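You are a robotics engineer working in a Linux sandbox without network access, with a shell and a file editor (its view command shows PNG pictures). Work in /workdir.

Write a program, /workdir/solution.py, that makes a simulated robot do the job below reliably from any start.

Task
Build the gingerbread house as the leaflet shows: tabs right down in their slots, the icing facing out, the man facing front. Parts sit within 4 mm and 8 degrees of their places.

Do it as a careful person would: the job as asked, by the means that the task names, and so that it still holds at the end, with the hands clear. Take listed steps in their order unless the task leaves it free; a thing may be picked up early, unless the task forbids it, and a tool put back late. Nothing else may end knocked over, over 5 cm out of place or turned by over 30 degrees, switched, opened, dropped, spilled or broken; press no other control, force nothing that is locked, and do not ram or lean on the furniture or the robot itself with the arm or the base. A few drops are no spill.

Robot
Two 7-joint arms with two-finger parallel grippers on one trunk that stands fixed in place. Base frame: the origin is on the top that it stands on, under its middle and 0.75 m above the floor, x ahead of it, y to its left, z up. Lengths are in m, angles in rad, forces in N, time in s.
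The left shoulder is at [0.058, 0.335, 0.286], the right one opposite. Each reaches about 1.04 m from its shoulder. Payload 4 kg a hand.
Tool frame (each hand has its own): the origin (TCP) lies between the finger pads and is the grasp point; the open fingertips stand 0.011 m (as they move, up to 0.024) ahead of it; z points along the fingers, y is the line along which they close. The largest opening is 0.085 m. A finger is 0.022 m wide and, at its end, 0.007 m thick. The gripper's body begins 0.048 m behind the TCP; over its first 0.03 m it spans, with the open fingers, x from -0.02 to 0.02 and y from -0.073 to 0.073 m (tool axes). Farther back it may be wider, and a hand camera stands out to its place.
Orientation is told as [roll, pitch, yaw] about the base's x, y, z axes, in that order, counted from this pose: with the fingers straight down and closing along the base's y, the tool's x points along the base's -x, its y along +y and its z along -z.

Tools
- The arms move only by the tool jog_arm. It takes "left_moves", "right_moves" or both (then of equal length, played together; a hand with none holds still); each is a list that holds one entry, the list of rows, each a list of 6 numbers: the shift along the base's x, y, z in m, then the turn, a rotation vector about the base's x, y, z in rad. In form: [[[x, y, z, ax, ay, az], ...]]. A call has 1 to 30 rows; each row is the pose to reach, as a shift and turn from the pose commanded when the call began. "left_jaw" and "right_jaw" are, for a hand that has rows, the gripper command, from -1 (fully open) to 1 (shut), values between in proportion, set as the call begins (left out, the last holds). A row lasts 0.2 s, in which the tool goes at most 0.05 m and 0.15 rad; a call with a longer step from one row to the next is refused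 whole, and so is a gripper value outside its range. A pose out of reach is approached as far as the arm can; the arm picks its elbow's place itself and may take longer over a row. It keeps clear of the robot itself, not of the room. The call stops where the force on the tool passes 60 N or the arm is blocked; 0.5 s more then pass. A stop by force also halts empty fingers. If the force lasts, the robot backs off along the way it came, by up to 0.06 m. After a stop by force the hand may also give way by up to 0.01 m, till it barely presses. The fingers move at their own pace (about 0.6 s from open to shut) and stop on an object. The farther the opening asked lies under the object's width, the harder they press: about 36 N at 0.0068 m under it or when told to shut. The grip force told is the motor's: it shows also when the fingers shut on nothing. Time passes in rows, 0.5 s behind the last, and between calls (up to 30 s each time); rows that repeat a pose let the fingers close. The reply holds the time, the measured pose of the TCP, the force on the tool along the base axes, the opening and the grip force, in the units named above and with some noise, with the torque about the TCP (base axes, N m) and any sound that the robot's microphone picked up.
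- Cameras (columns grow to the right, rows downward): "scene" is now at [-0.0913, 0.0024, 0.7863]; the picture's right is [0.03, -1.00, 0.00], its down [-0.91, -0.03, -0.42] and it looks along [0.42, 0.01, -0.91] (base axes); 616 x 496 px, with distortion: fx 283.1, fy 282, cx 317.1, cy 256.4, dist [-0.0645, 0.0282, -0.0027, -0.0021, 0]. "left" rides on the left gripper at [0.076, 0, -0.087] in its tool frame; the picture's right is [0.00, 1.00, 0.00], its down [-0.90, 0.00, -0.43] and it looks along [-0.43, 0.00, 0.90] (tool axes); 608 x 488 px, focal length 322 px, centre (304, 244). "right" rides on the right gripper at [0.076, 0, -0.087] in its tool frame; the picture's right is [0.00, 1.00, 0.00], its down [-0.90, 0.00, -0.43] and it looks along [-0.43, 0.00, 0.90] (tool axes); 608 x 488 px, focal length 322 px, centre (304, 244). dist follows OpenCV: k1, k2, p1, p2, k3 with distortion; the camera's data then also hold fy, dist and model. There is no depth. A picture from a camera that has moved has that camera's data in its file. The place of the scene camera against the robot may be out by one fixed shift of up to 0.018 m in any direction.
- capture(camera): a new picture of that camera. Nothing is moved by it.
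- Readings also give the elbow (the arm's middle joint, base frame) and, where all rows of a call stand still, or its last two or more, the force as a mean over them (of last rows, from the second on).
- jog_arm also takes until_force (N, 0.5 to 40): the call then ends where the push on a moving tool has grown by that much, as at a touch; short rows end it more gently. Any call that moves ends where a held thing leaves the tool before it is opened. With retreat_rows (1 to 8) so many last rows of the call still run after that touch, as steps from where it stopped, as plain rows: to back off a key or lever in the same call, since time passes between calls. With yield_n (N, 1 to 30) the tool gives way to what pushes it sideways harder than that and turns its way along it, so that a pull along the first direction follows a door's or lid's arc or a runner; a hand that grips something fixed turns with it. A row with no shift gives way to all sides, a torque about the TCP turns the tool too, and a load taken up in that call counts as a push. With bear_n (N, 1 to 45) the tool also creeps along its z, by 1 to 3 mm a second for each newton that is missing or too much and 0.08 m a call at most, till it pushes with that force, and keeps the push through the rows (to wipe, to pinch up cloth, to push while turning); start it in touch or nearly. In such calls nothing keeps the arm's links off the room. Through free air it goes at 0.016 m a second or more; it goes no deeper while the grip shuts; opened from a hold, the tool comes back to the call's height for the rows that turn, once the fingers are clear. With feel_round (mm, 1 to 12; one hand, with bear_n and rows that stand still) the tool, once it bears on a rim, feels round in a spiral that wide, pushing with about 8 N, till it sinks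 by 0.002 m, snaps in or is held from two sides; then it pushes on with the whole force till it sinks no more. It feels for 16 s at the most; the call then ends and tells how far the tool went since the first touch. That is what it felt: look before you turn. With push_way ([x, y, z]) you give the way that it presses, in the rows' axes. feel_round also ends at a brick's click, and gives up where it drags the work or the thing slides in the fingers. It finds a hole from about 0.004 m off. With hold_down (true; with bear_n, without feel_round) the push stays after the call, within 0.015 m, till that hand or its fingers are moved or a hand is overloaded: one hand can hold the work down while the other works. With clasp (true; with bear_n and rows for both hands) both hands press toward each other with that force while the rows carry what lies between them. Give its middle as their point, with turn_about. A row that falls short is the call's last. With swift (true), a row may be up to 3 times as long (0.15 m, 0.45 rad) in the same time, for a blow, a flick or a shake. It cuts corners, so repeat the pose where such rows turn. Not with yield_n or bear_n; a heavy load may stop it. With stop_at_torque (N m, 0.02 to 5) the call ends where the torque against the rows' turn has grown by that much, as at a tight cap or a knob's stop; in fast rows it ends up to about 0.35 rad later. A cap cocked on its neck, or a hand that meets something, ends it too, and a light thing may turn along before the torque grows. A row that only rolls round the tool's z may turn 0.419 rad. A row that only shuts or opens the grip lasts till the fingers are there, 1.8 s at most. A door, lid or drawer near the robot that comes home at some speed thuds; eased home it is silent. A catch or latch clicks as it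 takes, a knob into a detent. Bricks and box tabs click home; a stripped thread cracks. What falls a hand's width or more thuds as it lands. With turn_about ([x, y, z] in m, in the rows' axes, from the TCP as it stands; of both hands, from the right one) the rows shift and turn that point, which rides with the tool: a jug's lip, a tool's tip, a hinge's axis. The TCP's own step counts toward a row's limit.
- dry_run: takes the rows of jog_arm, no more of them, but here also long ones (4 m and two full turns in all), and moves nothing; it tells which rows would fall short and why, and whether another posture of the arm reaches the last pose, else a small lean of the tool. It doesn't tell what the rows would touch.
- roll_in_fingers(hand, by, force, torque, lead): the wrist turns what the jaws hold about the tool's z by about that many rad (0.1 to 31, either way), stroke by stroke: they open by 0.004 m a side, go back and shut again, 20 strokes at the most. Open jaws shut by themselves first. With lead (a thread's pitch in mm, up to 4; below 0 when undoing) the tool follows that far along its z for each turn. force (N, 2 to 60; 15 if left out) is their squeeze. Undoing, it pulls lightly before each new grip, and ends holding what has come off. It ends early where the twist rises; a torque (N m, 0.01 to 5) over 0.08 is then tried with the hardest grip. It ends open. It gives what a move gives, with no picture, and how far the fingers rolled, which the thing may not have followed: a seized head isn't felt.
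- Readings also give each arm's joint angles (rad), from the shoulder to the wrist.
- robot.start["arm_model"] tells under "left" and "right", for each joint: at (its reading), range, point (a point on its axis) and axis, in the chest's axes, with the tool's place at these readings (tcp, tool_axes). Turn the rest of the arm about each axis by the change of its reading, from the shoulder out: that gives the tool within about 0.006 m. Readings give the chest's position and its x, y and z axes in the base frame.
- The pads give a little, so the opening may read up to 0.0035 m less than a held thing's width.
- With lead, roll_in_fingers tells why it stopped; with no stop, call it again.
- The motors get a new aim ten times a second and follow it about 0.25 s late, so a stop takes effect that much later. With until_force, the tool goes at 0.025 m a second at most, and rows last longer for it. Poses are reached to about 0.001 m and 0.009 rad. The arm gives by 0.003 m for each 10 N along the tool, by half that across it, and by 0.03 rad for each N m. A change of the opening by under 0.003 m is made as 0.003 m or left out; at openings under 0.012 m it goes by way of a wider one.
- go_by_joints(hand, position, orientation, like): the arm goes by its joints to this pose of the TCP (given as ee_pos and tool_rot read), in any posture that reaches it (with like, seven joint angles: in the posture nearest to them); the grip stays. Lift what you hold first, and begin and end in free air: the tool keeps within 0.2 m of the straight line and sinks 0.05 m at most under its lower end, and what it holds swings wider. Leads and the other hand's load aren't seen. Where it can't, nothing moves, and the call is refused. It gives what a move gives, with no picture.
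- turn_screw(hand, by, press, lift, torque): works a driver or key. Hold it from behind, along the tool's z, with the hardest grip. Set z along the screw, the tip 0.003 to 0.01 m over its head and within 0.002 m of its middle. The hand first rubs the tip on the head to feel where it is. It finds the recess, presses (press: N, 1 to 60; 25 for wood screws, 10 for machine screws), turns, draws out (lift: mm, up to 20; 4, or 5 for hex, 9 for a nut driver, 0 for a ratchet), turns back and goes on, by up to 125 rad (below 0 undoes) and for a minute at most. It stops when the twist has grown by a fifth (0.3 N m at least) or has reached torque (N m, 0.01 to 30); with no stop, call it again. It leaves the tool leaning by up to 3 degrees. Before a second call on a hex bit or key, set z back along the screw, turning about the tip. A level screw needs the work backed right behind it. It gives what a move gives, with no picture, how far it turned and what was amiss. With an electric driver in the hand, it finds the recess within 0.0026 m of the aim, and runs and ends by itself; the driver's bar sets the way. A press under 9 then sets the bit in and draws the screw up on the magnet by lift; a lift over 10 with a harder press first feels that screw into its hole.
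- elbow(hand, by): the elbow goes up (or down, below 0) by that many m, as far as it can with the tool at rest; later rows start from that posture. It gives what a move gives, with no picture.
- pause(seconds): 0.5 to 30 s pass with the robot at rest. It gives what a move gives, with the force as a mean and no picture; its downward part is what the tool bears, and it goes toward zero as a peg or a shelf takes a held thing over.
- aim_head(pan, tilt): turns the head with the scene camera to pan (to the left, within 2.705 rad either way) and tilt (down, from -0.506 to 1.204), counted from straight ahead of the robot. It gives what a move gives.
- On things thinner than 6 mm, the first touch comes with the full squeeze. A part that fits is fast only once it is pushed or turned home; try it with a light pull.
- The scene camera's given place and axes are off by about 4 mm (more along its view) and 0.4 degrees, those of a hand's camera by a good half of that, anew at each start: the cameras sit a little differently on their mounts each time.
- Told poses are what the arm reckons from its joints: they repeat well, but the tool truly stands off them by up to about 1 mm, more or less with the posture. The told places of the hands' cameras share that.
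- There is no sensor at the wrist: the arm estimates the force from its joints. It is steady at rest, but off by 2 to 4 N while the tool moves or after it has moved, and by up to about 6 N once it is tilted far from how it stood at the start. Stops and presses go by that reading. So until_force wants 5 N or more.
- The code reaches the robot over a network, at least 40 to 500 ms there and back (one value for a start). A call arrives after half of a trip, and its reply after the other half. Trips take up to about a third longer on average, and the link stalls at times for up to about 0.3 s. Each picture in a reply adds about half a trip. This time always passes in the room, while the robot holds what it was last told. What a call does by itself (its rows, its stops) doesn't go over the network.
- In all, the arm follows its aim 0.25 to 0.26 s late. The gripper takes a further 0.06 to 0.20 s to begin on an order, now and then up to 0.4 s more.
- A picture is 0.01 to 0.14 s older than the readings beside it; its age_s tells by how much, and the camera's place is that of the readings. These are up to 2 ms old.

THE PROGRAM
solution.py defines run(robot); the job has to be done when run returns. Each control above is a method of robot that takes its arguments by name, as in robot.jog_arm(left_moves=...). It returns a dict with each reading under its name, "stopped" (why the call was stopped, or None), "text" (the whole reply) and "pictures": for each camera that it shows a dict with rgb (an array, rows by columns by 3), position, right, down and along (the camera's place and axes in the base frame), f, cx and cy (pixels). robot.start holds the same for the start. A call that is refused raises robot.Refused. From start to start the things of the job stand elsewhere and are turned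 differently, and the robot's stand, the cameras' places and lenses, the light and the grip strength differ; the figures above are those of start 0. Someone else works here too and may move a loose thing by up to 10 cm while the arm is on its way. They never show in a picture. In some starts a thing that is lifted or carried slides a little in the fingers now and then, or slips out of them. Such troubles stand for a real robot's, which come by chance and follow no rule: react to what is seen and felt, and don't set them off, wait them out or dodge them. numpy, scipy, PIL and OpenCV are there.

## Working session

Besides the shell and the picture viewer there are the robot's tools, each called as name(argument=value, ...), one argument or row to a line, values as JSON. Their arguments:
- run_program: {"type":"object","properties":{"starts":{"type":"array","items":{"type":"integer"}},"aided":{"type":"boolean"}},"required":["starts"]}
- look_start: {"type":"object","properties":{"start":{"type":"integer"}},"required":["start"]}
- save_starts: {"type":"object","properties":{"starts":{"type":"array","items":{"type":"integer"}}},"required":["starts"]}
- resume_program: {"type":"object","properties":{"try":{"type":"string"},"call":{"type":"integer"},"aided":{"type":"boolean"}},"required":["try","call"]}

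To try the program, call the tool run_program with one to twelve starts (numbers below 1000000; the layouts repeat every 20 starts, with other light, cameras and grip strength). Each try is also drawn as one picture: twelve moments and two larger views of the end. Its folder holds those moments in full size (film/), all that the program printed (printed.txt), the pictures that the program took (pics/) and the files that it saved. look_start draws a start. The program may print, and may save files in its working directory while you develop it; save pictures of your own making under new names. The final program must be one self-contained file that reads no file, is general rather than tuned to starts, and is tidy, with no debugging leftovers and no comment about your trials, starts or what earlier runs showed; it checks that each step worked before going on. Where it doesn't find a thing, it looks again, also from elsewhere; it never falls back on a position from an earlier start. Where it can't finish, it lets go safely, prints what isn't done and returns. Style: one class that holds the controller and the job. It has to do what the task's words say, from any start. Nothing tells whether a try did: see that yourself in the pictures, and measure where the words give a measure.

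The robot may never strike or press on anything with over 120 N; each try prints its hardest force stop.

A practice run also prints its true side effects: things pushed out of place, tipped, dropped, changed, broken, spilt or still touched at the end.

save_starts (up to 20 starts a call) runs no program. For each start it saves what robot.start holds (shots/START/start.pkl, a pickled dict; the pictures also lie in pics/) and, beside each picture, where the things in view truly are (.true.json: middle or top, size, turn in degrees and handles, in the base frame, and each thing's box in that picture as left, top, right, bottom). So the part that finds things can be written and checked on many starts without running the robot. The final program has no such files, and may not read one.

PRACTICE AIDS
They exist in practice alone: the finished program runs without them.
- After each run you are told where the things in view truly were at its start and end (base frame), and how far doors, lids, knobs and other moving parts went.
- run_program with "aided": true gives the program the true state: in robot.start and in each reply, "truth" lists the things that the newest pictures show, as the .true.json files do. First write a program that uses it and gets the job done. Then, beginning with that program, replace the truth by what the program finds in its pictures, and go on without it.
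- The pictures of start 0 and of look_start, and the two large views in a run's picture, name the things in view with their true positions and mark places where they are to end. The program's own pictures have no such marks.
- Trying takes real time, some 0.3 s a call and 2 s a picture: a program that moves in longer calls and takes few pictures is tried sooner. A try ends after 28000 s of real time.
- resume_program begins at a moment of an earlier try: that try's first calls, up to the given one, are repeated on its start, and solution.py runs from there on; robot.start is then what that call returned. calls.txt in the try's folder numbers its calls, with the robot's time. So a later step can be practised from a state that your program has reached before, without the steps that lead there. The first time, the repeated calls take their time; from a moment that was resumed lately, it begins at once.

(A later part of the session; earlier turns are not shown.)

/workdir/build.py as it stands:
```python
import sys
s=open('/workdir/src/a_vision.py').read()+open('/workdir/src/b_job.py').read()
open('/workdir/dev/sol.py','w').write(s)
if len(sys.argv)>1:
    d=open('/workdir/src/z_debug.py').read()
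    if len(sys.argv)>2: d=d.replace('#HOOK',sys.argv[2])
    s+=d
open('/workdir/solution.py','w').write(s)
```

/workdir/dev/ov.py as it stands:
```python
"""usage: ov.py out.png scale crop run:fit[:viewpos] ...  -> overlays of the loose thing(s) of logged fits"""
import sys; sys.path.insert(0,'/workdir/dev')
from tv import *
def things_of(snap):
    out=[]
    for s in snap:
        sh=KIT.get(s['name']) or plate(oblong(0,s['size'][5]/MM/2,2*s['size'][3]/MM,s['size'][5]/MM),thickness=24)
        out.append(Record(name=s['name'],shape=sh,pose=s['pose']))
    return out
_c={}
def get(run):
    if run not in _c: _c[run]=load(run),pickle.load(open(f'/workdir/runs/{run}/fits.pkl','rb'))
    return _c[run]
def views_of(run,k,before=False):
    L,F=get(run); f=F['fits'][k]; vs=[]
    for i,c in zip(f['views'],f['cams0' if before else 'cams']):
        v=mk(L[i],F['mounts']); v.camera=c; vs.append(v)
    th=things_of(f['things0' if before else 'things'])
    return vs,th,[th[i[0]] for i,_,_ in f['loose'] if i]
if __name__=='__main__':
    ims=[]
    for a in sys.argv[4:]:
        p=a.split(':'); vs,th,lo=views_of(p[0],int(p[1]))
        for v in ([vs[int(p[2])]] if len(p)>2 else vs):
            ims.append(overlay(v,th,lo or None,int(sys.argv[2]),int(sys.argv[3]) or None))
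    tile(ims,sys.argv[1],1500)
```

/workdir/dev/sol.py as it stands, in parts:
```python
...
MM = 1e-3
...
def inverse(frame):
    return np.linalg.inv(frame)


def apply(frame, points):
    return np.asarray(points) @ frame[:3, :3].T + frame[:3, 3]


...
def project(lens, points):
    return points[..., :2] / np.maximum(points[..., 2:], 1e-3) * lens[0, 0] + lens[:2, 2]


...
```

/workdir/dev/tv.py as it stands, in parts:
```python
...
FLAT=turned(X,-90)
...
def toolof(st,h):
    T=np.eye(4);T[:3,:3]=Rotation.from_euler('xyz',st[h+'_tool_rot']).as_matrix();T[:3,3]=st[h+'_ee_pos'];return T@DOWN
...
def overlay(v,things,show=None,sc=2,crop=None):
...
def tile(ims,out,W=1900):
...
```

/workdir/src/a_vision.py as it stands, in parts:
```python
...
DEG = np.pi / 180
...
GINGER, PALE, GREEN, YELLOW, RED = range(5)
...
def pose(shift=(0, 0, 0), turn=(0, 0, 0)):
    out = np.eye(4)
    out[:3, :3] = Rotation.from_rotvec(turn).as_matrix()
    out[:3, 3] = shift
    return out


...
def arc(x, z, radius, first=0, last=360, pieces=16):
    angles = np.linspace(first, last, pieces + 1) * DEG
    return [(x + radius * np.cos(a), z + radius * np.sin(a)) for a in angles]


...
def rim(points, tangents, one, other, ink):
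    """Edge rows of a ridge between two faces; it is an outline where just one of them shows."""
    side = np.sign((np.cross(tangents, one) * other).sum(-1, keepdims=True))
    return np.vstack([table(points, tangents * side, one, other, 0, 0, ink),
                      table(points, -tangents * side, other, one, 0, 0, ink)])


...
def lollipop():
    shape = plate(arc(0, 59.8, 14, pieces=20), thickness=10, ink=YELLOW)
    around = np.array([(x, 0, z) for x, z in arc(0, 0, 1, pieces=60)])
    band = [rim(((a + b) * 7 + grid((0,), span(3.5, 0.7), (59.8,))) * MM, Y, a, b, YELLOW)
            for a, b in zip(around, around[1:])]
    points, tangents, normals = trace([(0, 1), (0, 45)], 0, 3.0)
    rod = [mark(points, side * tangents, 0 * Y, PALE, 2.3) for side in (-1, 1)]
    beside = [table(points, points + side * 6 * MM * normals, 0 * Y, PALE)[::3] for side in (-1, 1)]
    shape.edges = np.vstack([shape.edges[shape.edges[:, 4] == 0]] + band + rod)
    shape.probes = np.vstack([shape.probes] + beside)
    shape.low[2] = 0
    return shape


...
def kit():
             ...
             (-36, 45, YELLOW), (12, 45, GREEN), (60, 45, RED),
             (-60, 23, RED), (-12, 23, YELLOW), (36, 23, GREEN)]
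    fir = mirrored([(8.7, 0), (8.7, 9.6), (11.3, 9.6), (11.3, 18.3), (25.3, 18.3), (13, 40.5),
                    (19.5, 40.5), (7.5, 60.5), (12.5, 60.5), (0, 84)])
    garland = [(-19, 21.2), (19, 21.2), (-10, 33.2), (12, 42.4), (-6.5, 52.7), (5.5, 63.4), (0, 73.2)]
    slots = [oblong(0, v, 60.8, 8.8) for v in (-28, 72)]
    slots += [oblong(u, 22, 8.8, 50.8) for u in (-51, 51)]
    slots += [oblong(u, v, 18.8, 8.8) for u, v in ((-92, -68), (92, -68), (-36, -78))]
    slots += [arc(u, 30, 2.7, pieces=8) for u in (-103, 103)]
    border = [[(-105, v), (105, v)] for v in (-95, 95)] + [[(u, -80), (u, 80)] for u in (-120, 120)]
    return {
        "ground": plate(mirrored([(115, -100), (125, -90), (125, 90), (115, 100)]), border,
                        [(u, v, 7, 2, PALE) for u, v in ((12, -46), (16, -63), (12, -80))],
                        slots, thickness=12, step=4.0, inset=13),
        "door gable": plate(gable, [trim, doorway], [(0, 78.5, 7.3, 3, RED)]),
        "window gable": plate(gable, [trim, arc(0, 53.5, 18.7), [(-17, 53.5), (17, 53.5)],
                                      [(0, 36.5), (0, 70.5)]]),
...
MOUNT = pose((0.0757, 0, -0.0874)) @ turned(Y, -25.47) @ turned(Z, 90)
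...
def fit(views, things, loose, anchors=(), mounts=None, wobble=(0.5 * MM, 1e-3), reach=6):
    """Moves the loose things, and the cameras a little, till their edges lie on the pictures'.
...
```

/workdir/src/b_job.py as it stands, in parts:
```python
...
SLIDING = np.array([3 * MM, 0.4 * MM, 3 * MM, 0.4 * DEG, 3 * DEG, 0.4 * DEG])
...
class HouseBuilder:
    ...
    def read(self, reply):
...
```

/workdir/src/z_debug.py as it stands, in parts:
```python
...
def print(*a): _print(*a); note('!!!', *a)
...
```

View /tmp/a.png

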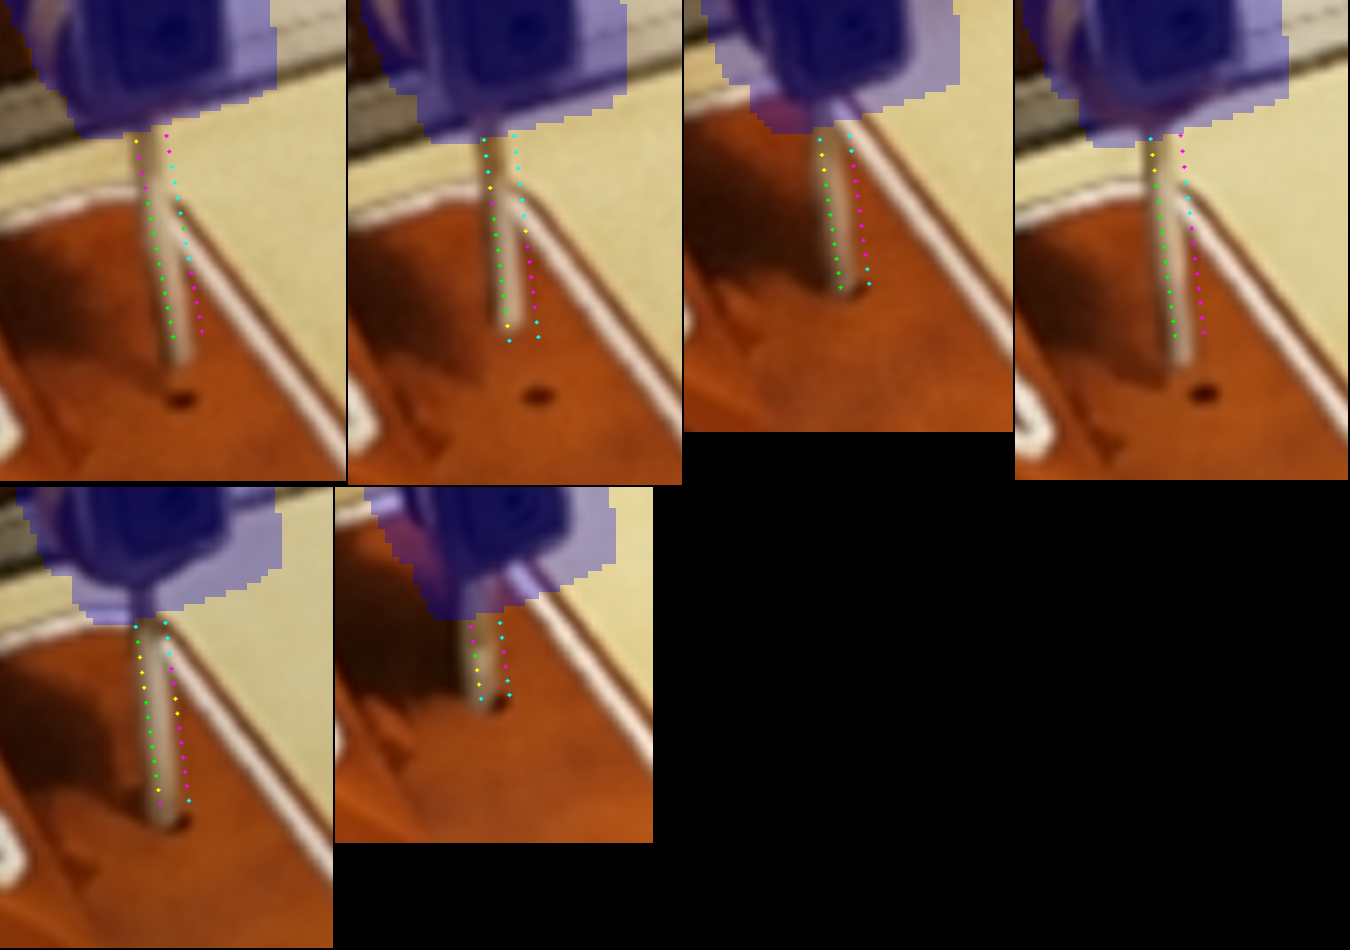

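View /tmp/b.png

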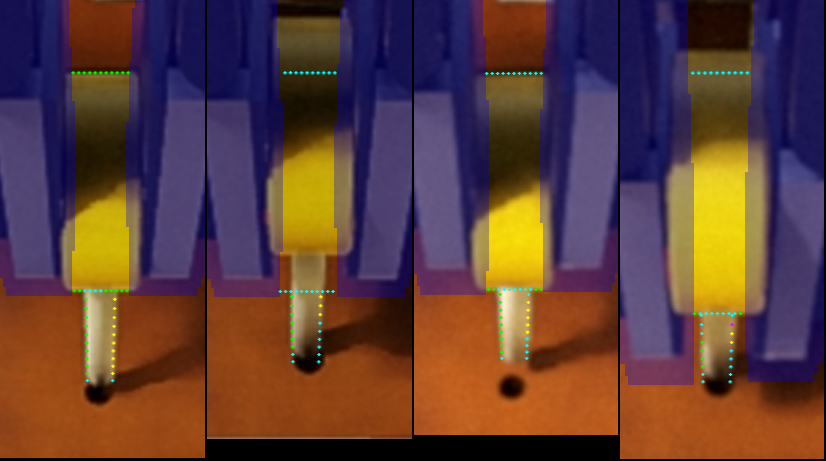

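```bash
cd /workdir && cat > dev/t16.py <<'E'
import sys; sys.path.insert(0,'/workdir/dev')
from ov import *
for run,k in (('019_start133',133),('019_start129',125)):
    vs,th,lo=views_of(run,k)
    for v in vs:
        for z in (4,12):
            p=project(v.lens,apply(inverse(v.camera)@lo[0].pose,np.array([0,0,z*MM]))); c,r=np.round(p).astype(int); n=5 if v.hand=='right' else 7
            print(run,v.hand,z,p); 
            for ch in range(3): print('   ',' '.join('%3d'%x for x in v.rgb[r,c-n:c+n+1,ch]))
E
python3 dev/t16.py; for r in runs/019_* runs/016_*; do awk -v r=${r:5} '/^===== /{on=($2=="lollipop"); if(on) printf "\n%s: ", r; inpin=1} on&&/^GRIP/{g++} on&&/ lU /{printf "%s ", $0 ~ /stopped/ ? "s" : "k"; } on&&/^SEATED/{printf "| "} on&&/^INSPECT/{printf "(%s) ", $4}' $r/detail.txt; done | cut -c1-200
```

```text
019_start133 left 4 [302.07 240.82]
     74  81 109 137 144 141 138 149 174 203 212 193 175 175 180
     29  35  61  87  96  94  94 110 138 165 163 127  93  86  86
      6   9  28  49  54  51  52  68  97 125 123  82  42  28  30
019_start133 left 12 [302.07 247.01]
    163 170 181 185 181 176 171 178 197 212 221 209 178 165 176
     81  99 125 140 142 140 137 146 168 183 186 160 113  85  86
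     27  45  70  82  83  80  78  91 118 138 145 118  67  34  30
019_start133 right 4 [293.76 186.35]
    159 160 157 149 153 170 162 131  99  98 121
     72  73  72  71  91 129 134 103  60  45  55
     19  21  22  26  53  97 105  77  35  17  22
019_start133 right 12 [294.49 192.33]
    152 159 158 153 145 157 180 163 127 112 119
     71  71  68  67  70 100 141 132  94  67  58
     25  19  16  17  26  65 111 103  66  41  29
019_start129 left 4 [302.78 244.29]
    143 144 144 148 150 150 147 146 144 143 141 143 141 141 139
     67  68  68  71  72  72  69  69  68  66  65  66  65  66  62
     19  18  19  22  21  22  19  19  17  19  18  19  16  17  14
019_start129 left 12 [302.75 251.07]
    136 132 132 145 144 144 146 152 161 179 200 188 137 131 140
     63  64  73 100 111 115 118 125 139 160 179 155  84  62  65
     21  22  31  56  63  65  65  72  88 115 140 118  47  19  20
019_start129 right 4 [296.28 189.1 ]
    161 158 155 152 150 145 142 147 143 138 138
     70  69  68  65  64  64  69  77  74  65  61
     19  17  18  15  16  18  27  38  37  28  23
019_start129 right 12 [297.03 195.2 ]
    154 156 149 140 151 182 188 164 117  97 123
     67  65  61  61  89 138 158 138  84  49  56
     20  16  15  19  51 103 124 107  55  19  22

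019_start128: k k | (5.8) k | (5.2) k | (3.3) k | (0.4) 
019_start128: k k | (0.4) 
019_start129: k s k | 
019_start130: k k | (0.0) 
019_start130: k k | (5.8) k | (1.4) 
019_start131: k s s s s s s k | (5.0) k | (1.9) 
019_start131: k k | (1.7) 
019_start132: k k | (5.1) k | (5.9) k | (4.9) k | (5.9) k | (5.1) k | (5.1) k | (5.5) k | (0.5) 
019_start132: k k | (5.2) k | (0.3) 
019_start133: k s s s s s s s s k | 
019_start134: k k | (0.1) 
019_start134: k k | (5.2) k | (5.3) k | (0.3) 
019_start135: k k | (6.0) k | (5.5) k | (0.6) 
019_start135: k k | (0.5) 
016_start122: k 
016_start123: k k (4.9) k (5.1) k (5.4) k (5.5) k (5.2) k (0.6) 
016_start126: k 
```

```bash
cd /workdir && python3 - <<'E'
p='src/a_vision.py'; s=open(p).read()
def rep(a,b):
    global s
    assert s.count(a)==1,(s.count(a),a); s=s.replace(a,b)
rep('''    shape.edges = np.vstack([shape.edges[shape.edges[:, 4] == 0]] + band + rod)
''','''    level = around[1:, [0, 2, 1]]
    tip = rim(level * 2.2 * MM, np.cross(level, Z), level, -Z, PALE)
    shape.edges = np.vstack([shape.edges[shape.edges[:, 4] == 0], tip] + band + rod)
''')
rep("arc(u, 30, 2.7, pieces=8)","arc(u, 30, 2.7, pieces=40)")
open(p,'w').write(s)
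E
python3 build.py; cat > dev/t17.py <<'E'
import sys,glob,os; sys.path.insert(0,'/workdir/dev')
from ov import *
PINCH = pose((0, 0, 0.0175)); SLIDING = np.array([3 * MM, 0.4 * MM, 3 * MM, 0.4 * DEG, 3 * DEG, 0.4 * DEG])
ims=[]
for run in sorted(glob.glob('/workdir/runs/019_*')):
    run=os.path.basename(run); L,F=get(run); seen=set()
    for k,f in enumerate(F['fits']):
        if len(f['views'])!=2 or not f['loose'] or not f['loose'][0][0] or tuple(f['views']) in seen: continue
        t=f['things0'][f['loose'][0][0][0]]
        if t['name']!='lollipop': continue
        g=[x for x in f['things0'] if x['name']=='ground'][0]['pose']; site=g@inverse(FLAT)@pose(6*MM*Z)
        at0=apply(inverse(site),t['pose'][:3,3])*1000
        if not 4<at0[2]<14: continue
        seen.add(tuple(f['views']))
        vs,th,lo=views_of(run,k,True); p=lo[0]; ground=[x for x in th if x.name=='ground'][0]
        tool=vs[0].camera@inverse(F['mounts']['left']@MOUNT); p0=p.pose; res=[]
        for use in (vs,vs[:1]):
            best=None
            for dz in (0,3,6,9):
              for reach in (4,9):
                p.pose=p0@pose(dz*MM*Z); V=[Record(**vars(v)) for v in use]
                fit(V,th,[(p,tool@PINCH,SLIDING)],[ground],wobble=(.3*MM,.6e-3),reach=reach)
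                if best is None or p.hits>1.1*best[0]: best=p.hits,p.match,p.pose,V
            nxt=toolof(L[f['views'][0]+2]['state'],'left')
            tip=apply(inverse(site)@nxt@inverse(vs[0].tool)@best[2],[0,0,0])*1000
            res.append('%.2f/%3d tip %s'%(best[1],best[0],tip-(np.sign(tip[0])*103,30,0)))
            if use is vs and len(ims)<12: p.pose=best[2]; ims+= [overlay(best[3][0],th,[p],3,22),overlay(best[3][1],th,[p],6,16)]
        print(run[9:],k,'R' if at0[0]>0 else 'L',*res,'F',L[f['views'][0]+2]['state']['left_ft_force'])
tile(ims,'/tmp/a.png',1500)
E
python3 dev/t17.py
```

```text
128 134 R 0.42/ 54 tip [-0.19 -0.54 -9.66] 0.44/ 31 tip [ -0.64  -0.57 -10.19] F [-0.9, -0.4, -0.8]
128 183 L 0.81/ 62 tip [-0.39  0.18 -9.36] 1.00/ 21 tip [  0.74  -0.02 -10.17] F [0.5, -2.2, 0.9]
129 120 R 0.38/ 50 tip [ 0.76 -1.24 -3.14] 0.64/ 47 tip [-1.98 -1.29 -3.27] F [-0.6, -1.5, -0.4]
129 125 R 0.44/ 55 tip [ 0.38 -0.41 -1.18] 0.66/ 48 tip [-2.46 -0.53 -2.09] F [-1.5, -1.4, 4.9]
130 120 R 0.52/ 68 tip [ 0.1   0.13 -9.35] 0.82/ 59 tip [ -0.83   0.08 -10.93] F [-1.2, 0.3, 0.8]
130 139 L 0.72/ 70 tip [ 0.43 -0.55 -9.02] 0.91/ 20 tip [ -4.58  -0.45 -10.6 ] F [0.2, -0.7, 2.3]
131 134 R 0.37/ 45 tip [-0.97 -0.95  3.09] 0.44/ 32 tip [-2.41 -0.99  0.2 ] F [-0.6, 0.5, 0.3]
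131 141 R 0.35/ 44 tip [-0.01 -0.32 -0.93] 0.42/ 30 tip [-0.42 -0.31 -0.77] F [-0.8, -1.5, 0.4]
131 148 R 0.33/ 42 tip [-0.7  -0.9  -1.04] 0.63/ 44 tip [-4.58 -0.92 -1.11] F [0.7, 2.3, 2.1]
131 155 R 0.40/ 47 tip [ 0.01 -0.26  0.13] 0.58/ 40 tip [-2.8  -0.29 -5.18] F [0.2, 1.2, -0.9]
131 160 R 0.61/ 71 tip [-3.29 -0.43 -0.01] 0.85/ 60 tip [-4.3  -0.46 -1.73] F [0.9, -1.2, 1.3]
131 167 R 0.41/ 47 tip [-0.3   0.39 -0.5 ] 0.39/ 28 tip [ 2.54  0.43 -1.3 ] F [0.8, -0.1, 1.3]
131 174 R 0.60/ 68 tip [-0.12 -0.49 -9.13] 0.74/ 50 tip [-0.34 -0.57 -9.36] F [0.7, 0.5, 3.7]
131 203 L 0.95/ 76 tip [ 0.58  0.18 -8.93] 1.00/ 21 tip [  0.7   -0.11 -10.2 ] F [-0.9, 0.5, 1.7]
132 120 R 0.47/ 61 tip [ 1.14 -0.57 -9.12] 0.62/ 45 tip [ 0.92 -0.58 -9.61] F [0.5, 1.0, 3.0]
132 209 L 0.82/ 66 tip [-0.41  0.21 -7.9 ] 1.00/ 22 tip [ -1.43   0.19 -10.34] F [0.4, 2.0, -1.3]
133 133 R 0.34/ 41 tip [ 0.82 -1.05  6.36] 0.36/ 24 tip [ 1.98 -0.99  7.94] F [2.0, -1.1, -0.8]
133 140 R 0.36/ 45 tip [ 0.04 -0.17  0.08] 0.46/ 31 tip [-2.05 -0.2   1.03] F [1.3, -0.7, 1.7]
133 147 R 0.37/ 46 tip [-0.39 -0.31 -0.53] 0.57/ 39 tip [-2.71 -0.35  0.56] F [0.7, 0.0, -1.3]
133 152 R 0.38/ 45 tip [-0.48 -0.21  5.06] 0.54/ 36 tip [-3.96 -0.33 -1.79] F [0.7, -0.9, -1.1]
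133 159 R 0.32/ 38 tip [-0.03 -0.   -1.49] 0.35/ 25 tip [ 1.52  0.01 -2.81] F [1.3, 0.4, -0.2]
133 166 R 0.38/ 44 tip [-0.55 -0.37 -1.18] 0.37/ 26 tip [ 0.59 -0.35 -1.76] F [0.2, -0.4, -1.3]
133 173 R 0.29/ 33 tip [ 0.76 -0.85 -3.79] 0.30/ 21 tip [ 0.93 -0.85  2.6 ] F [1.0, -0.7, 0.2]
133 178 R 0.26/ 28 tip [ 0.44 -0.5  -1.48] 0.23/ 16 tip [ 0.6  -0.54 -6.73] F [0.3, -0.6, 0.0]
133 185 R 0.26/ 28 tip [-0.43 -0.4   3.27] 0.27/ 19 tip [ 2.63 -0.35 -2.23] F [1.4, -0.5, 4.7]
134 120 R 0.57/ 73 tip [-0.42 -0.84 -9.74] 0.39/ 27 tip [  0.16  -0.83 -10.08] F [-1.1, 0.3, 1.0]
134 139 L 0.88/ 70 tip [ 0.44  0.34 -9.41] 1.00/ 22 tip [ -0.16   0.21 -10.15] F [-0.9, -0.6, -0.2]
135 120 R 0.45/ 57 tip [ 0.18  0.04 -7.25] 0.74/ 52 tip [-1.25  0.07 -9.42] F [-1.9, -2.7, 2.8]
135 159 L 0.79/ 88 tip [ 0.1   0.43 -8.26] 0.00/  0 tip [ 0.15  0.48 -7.22] F [-3.7, 0.0, 3.8]
```

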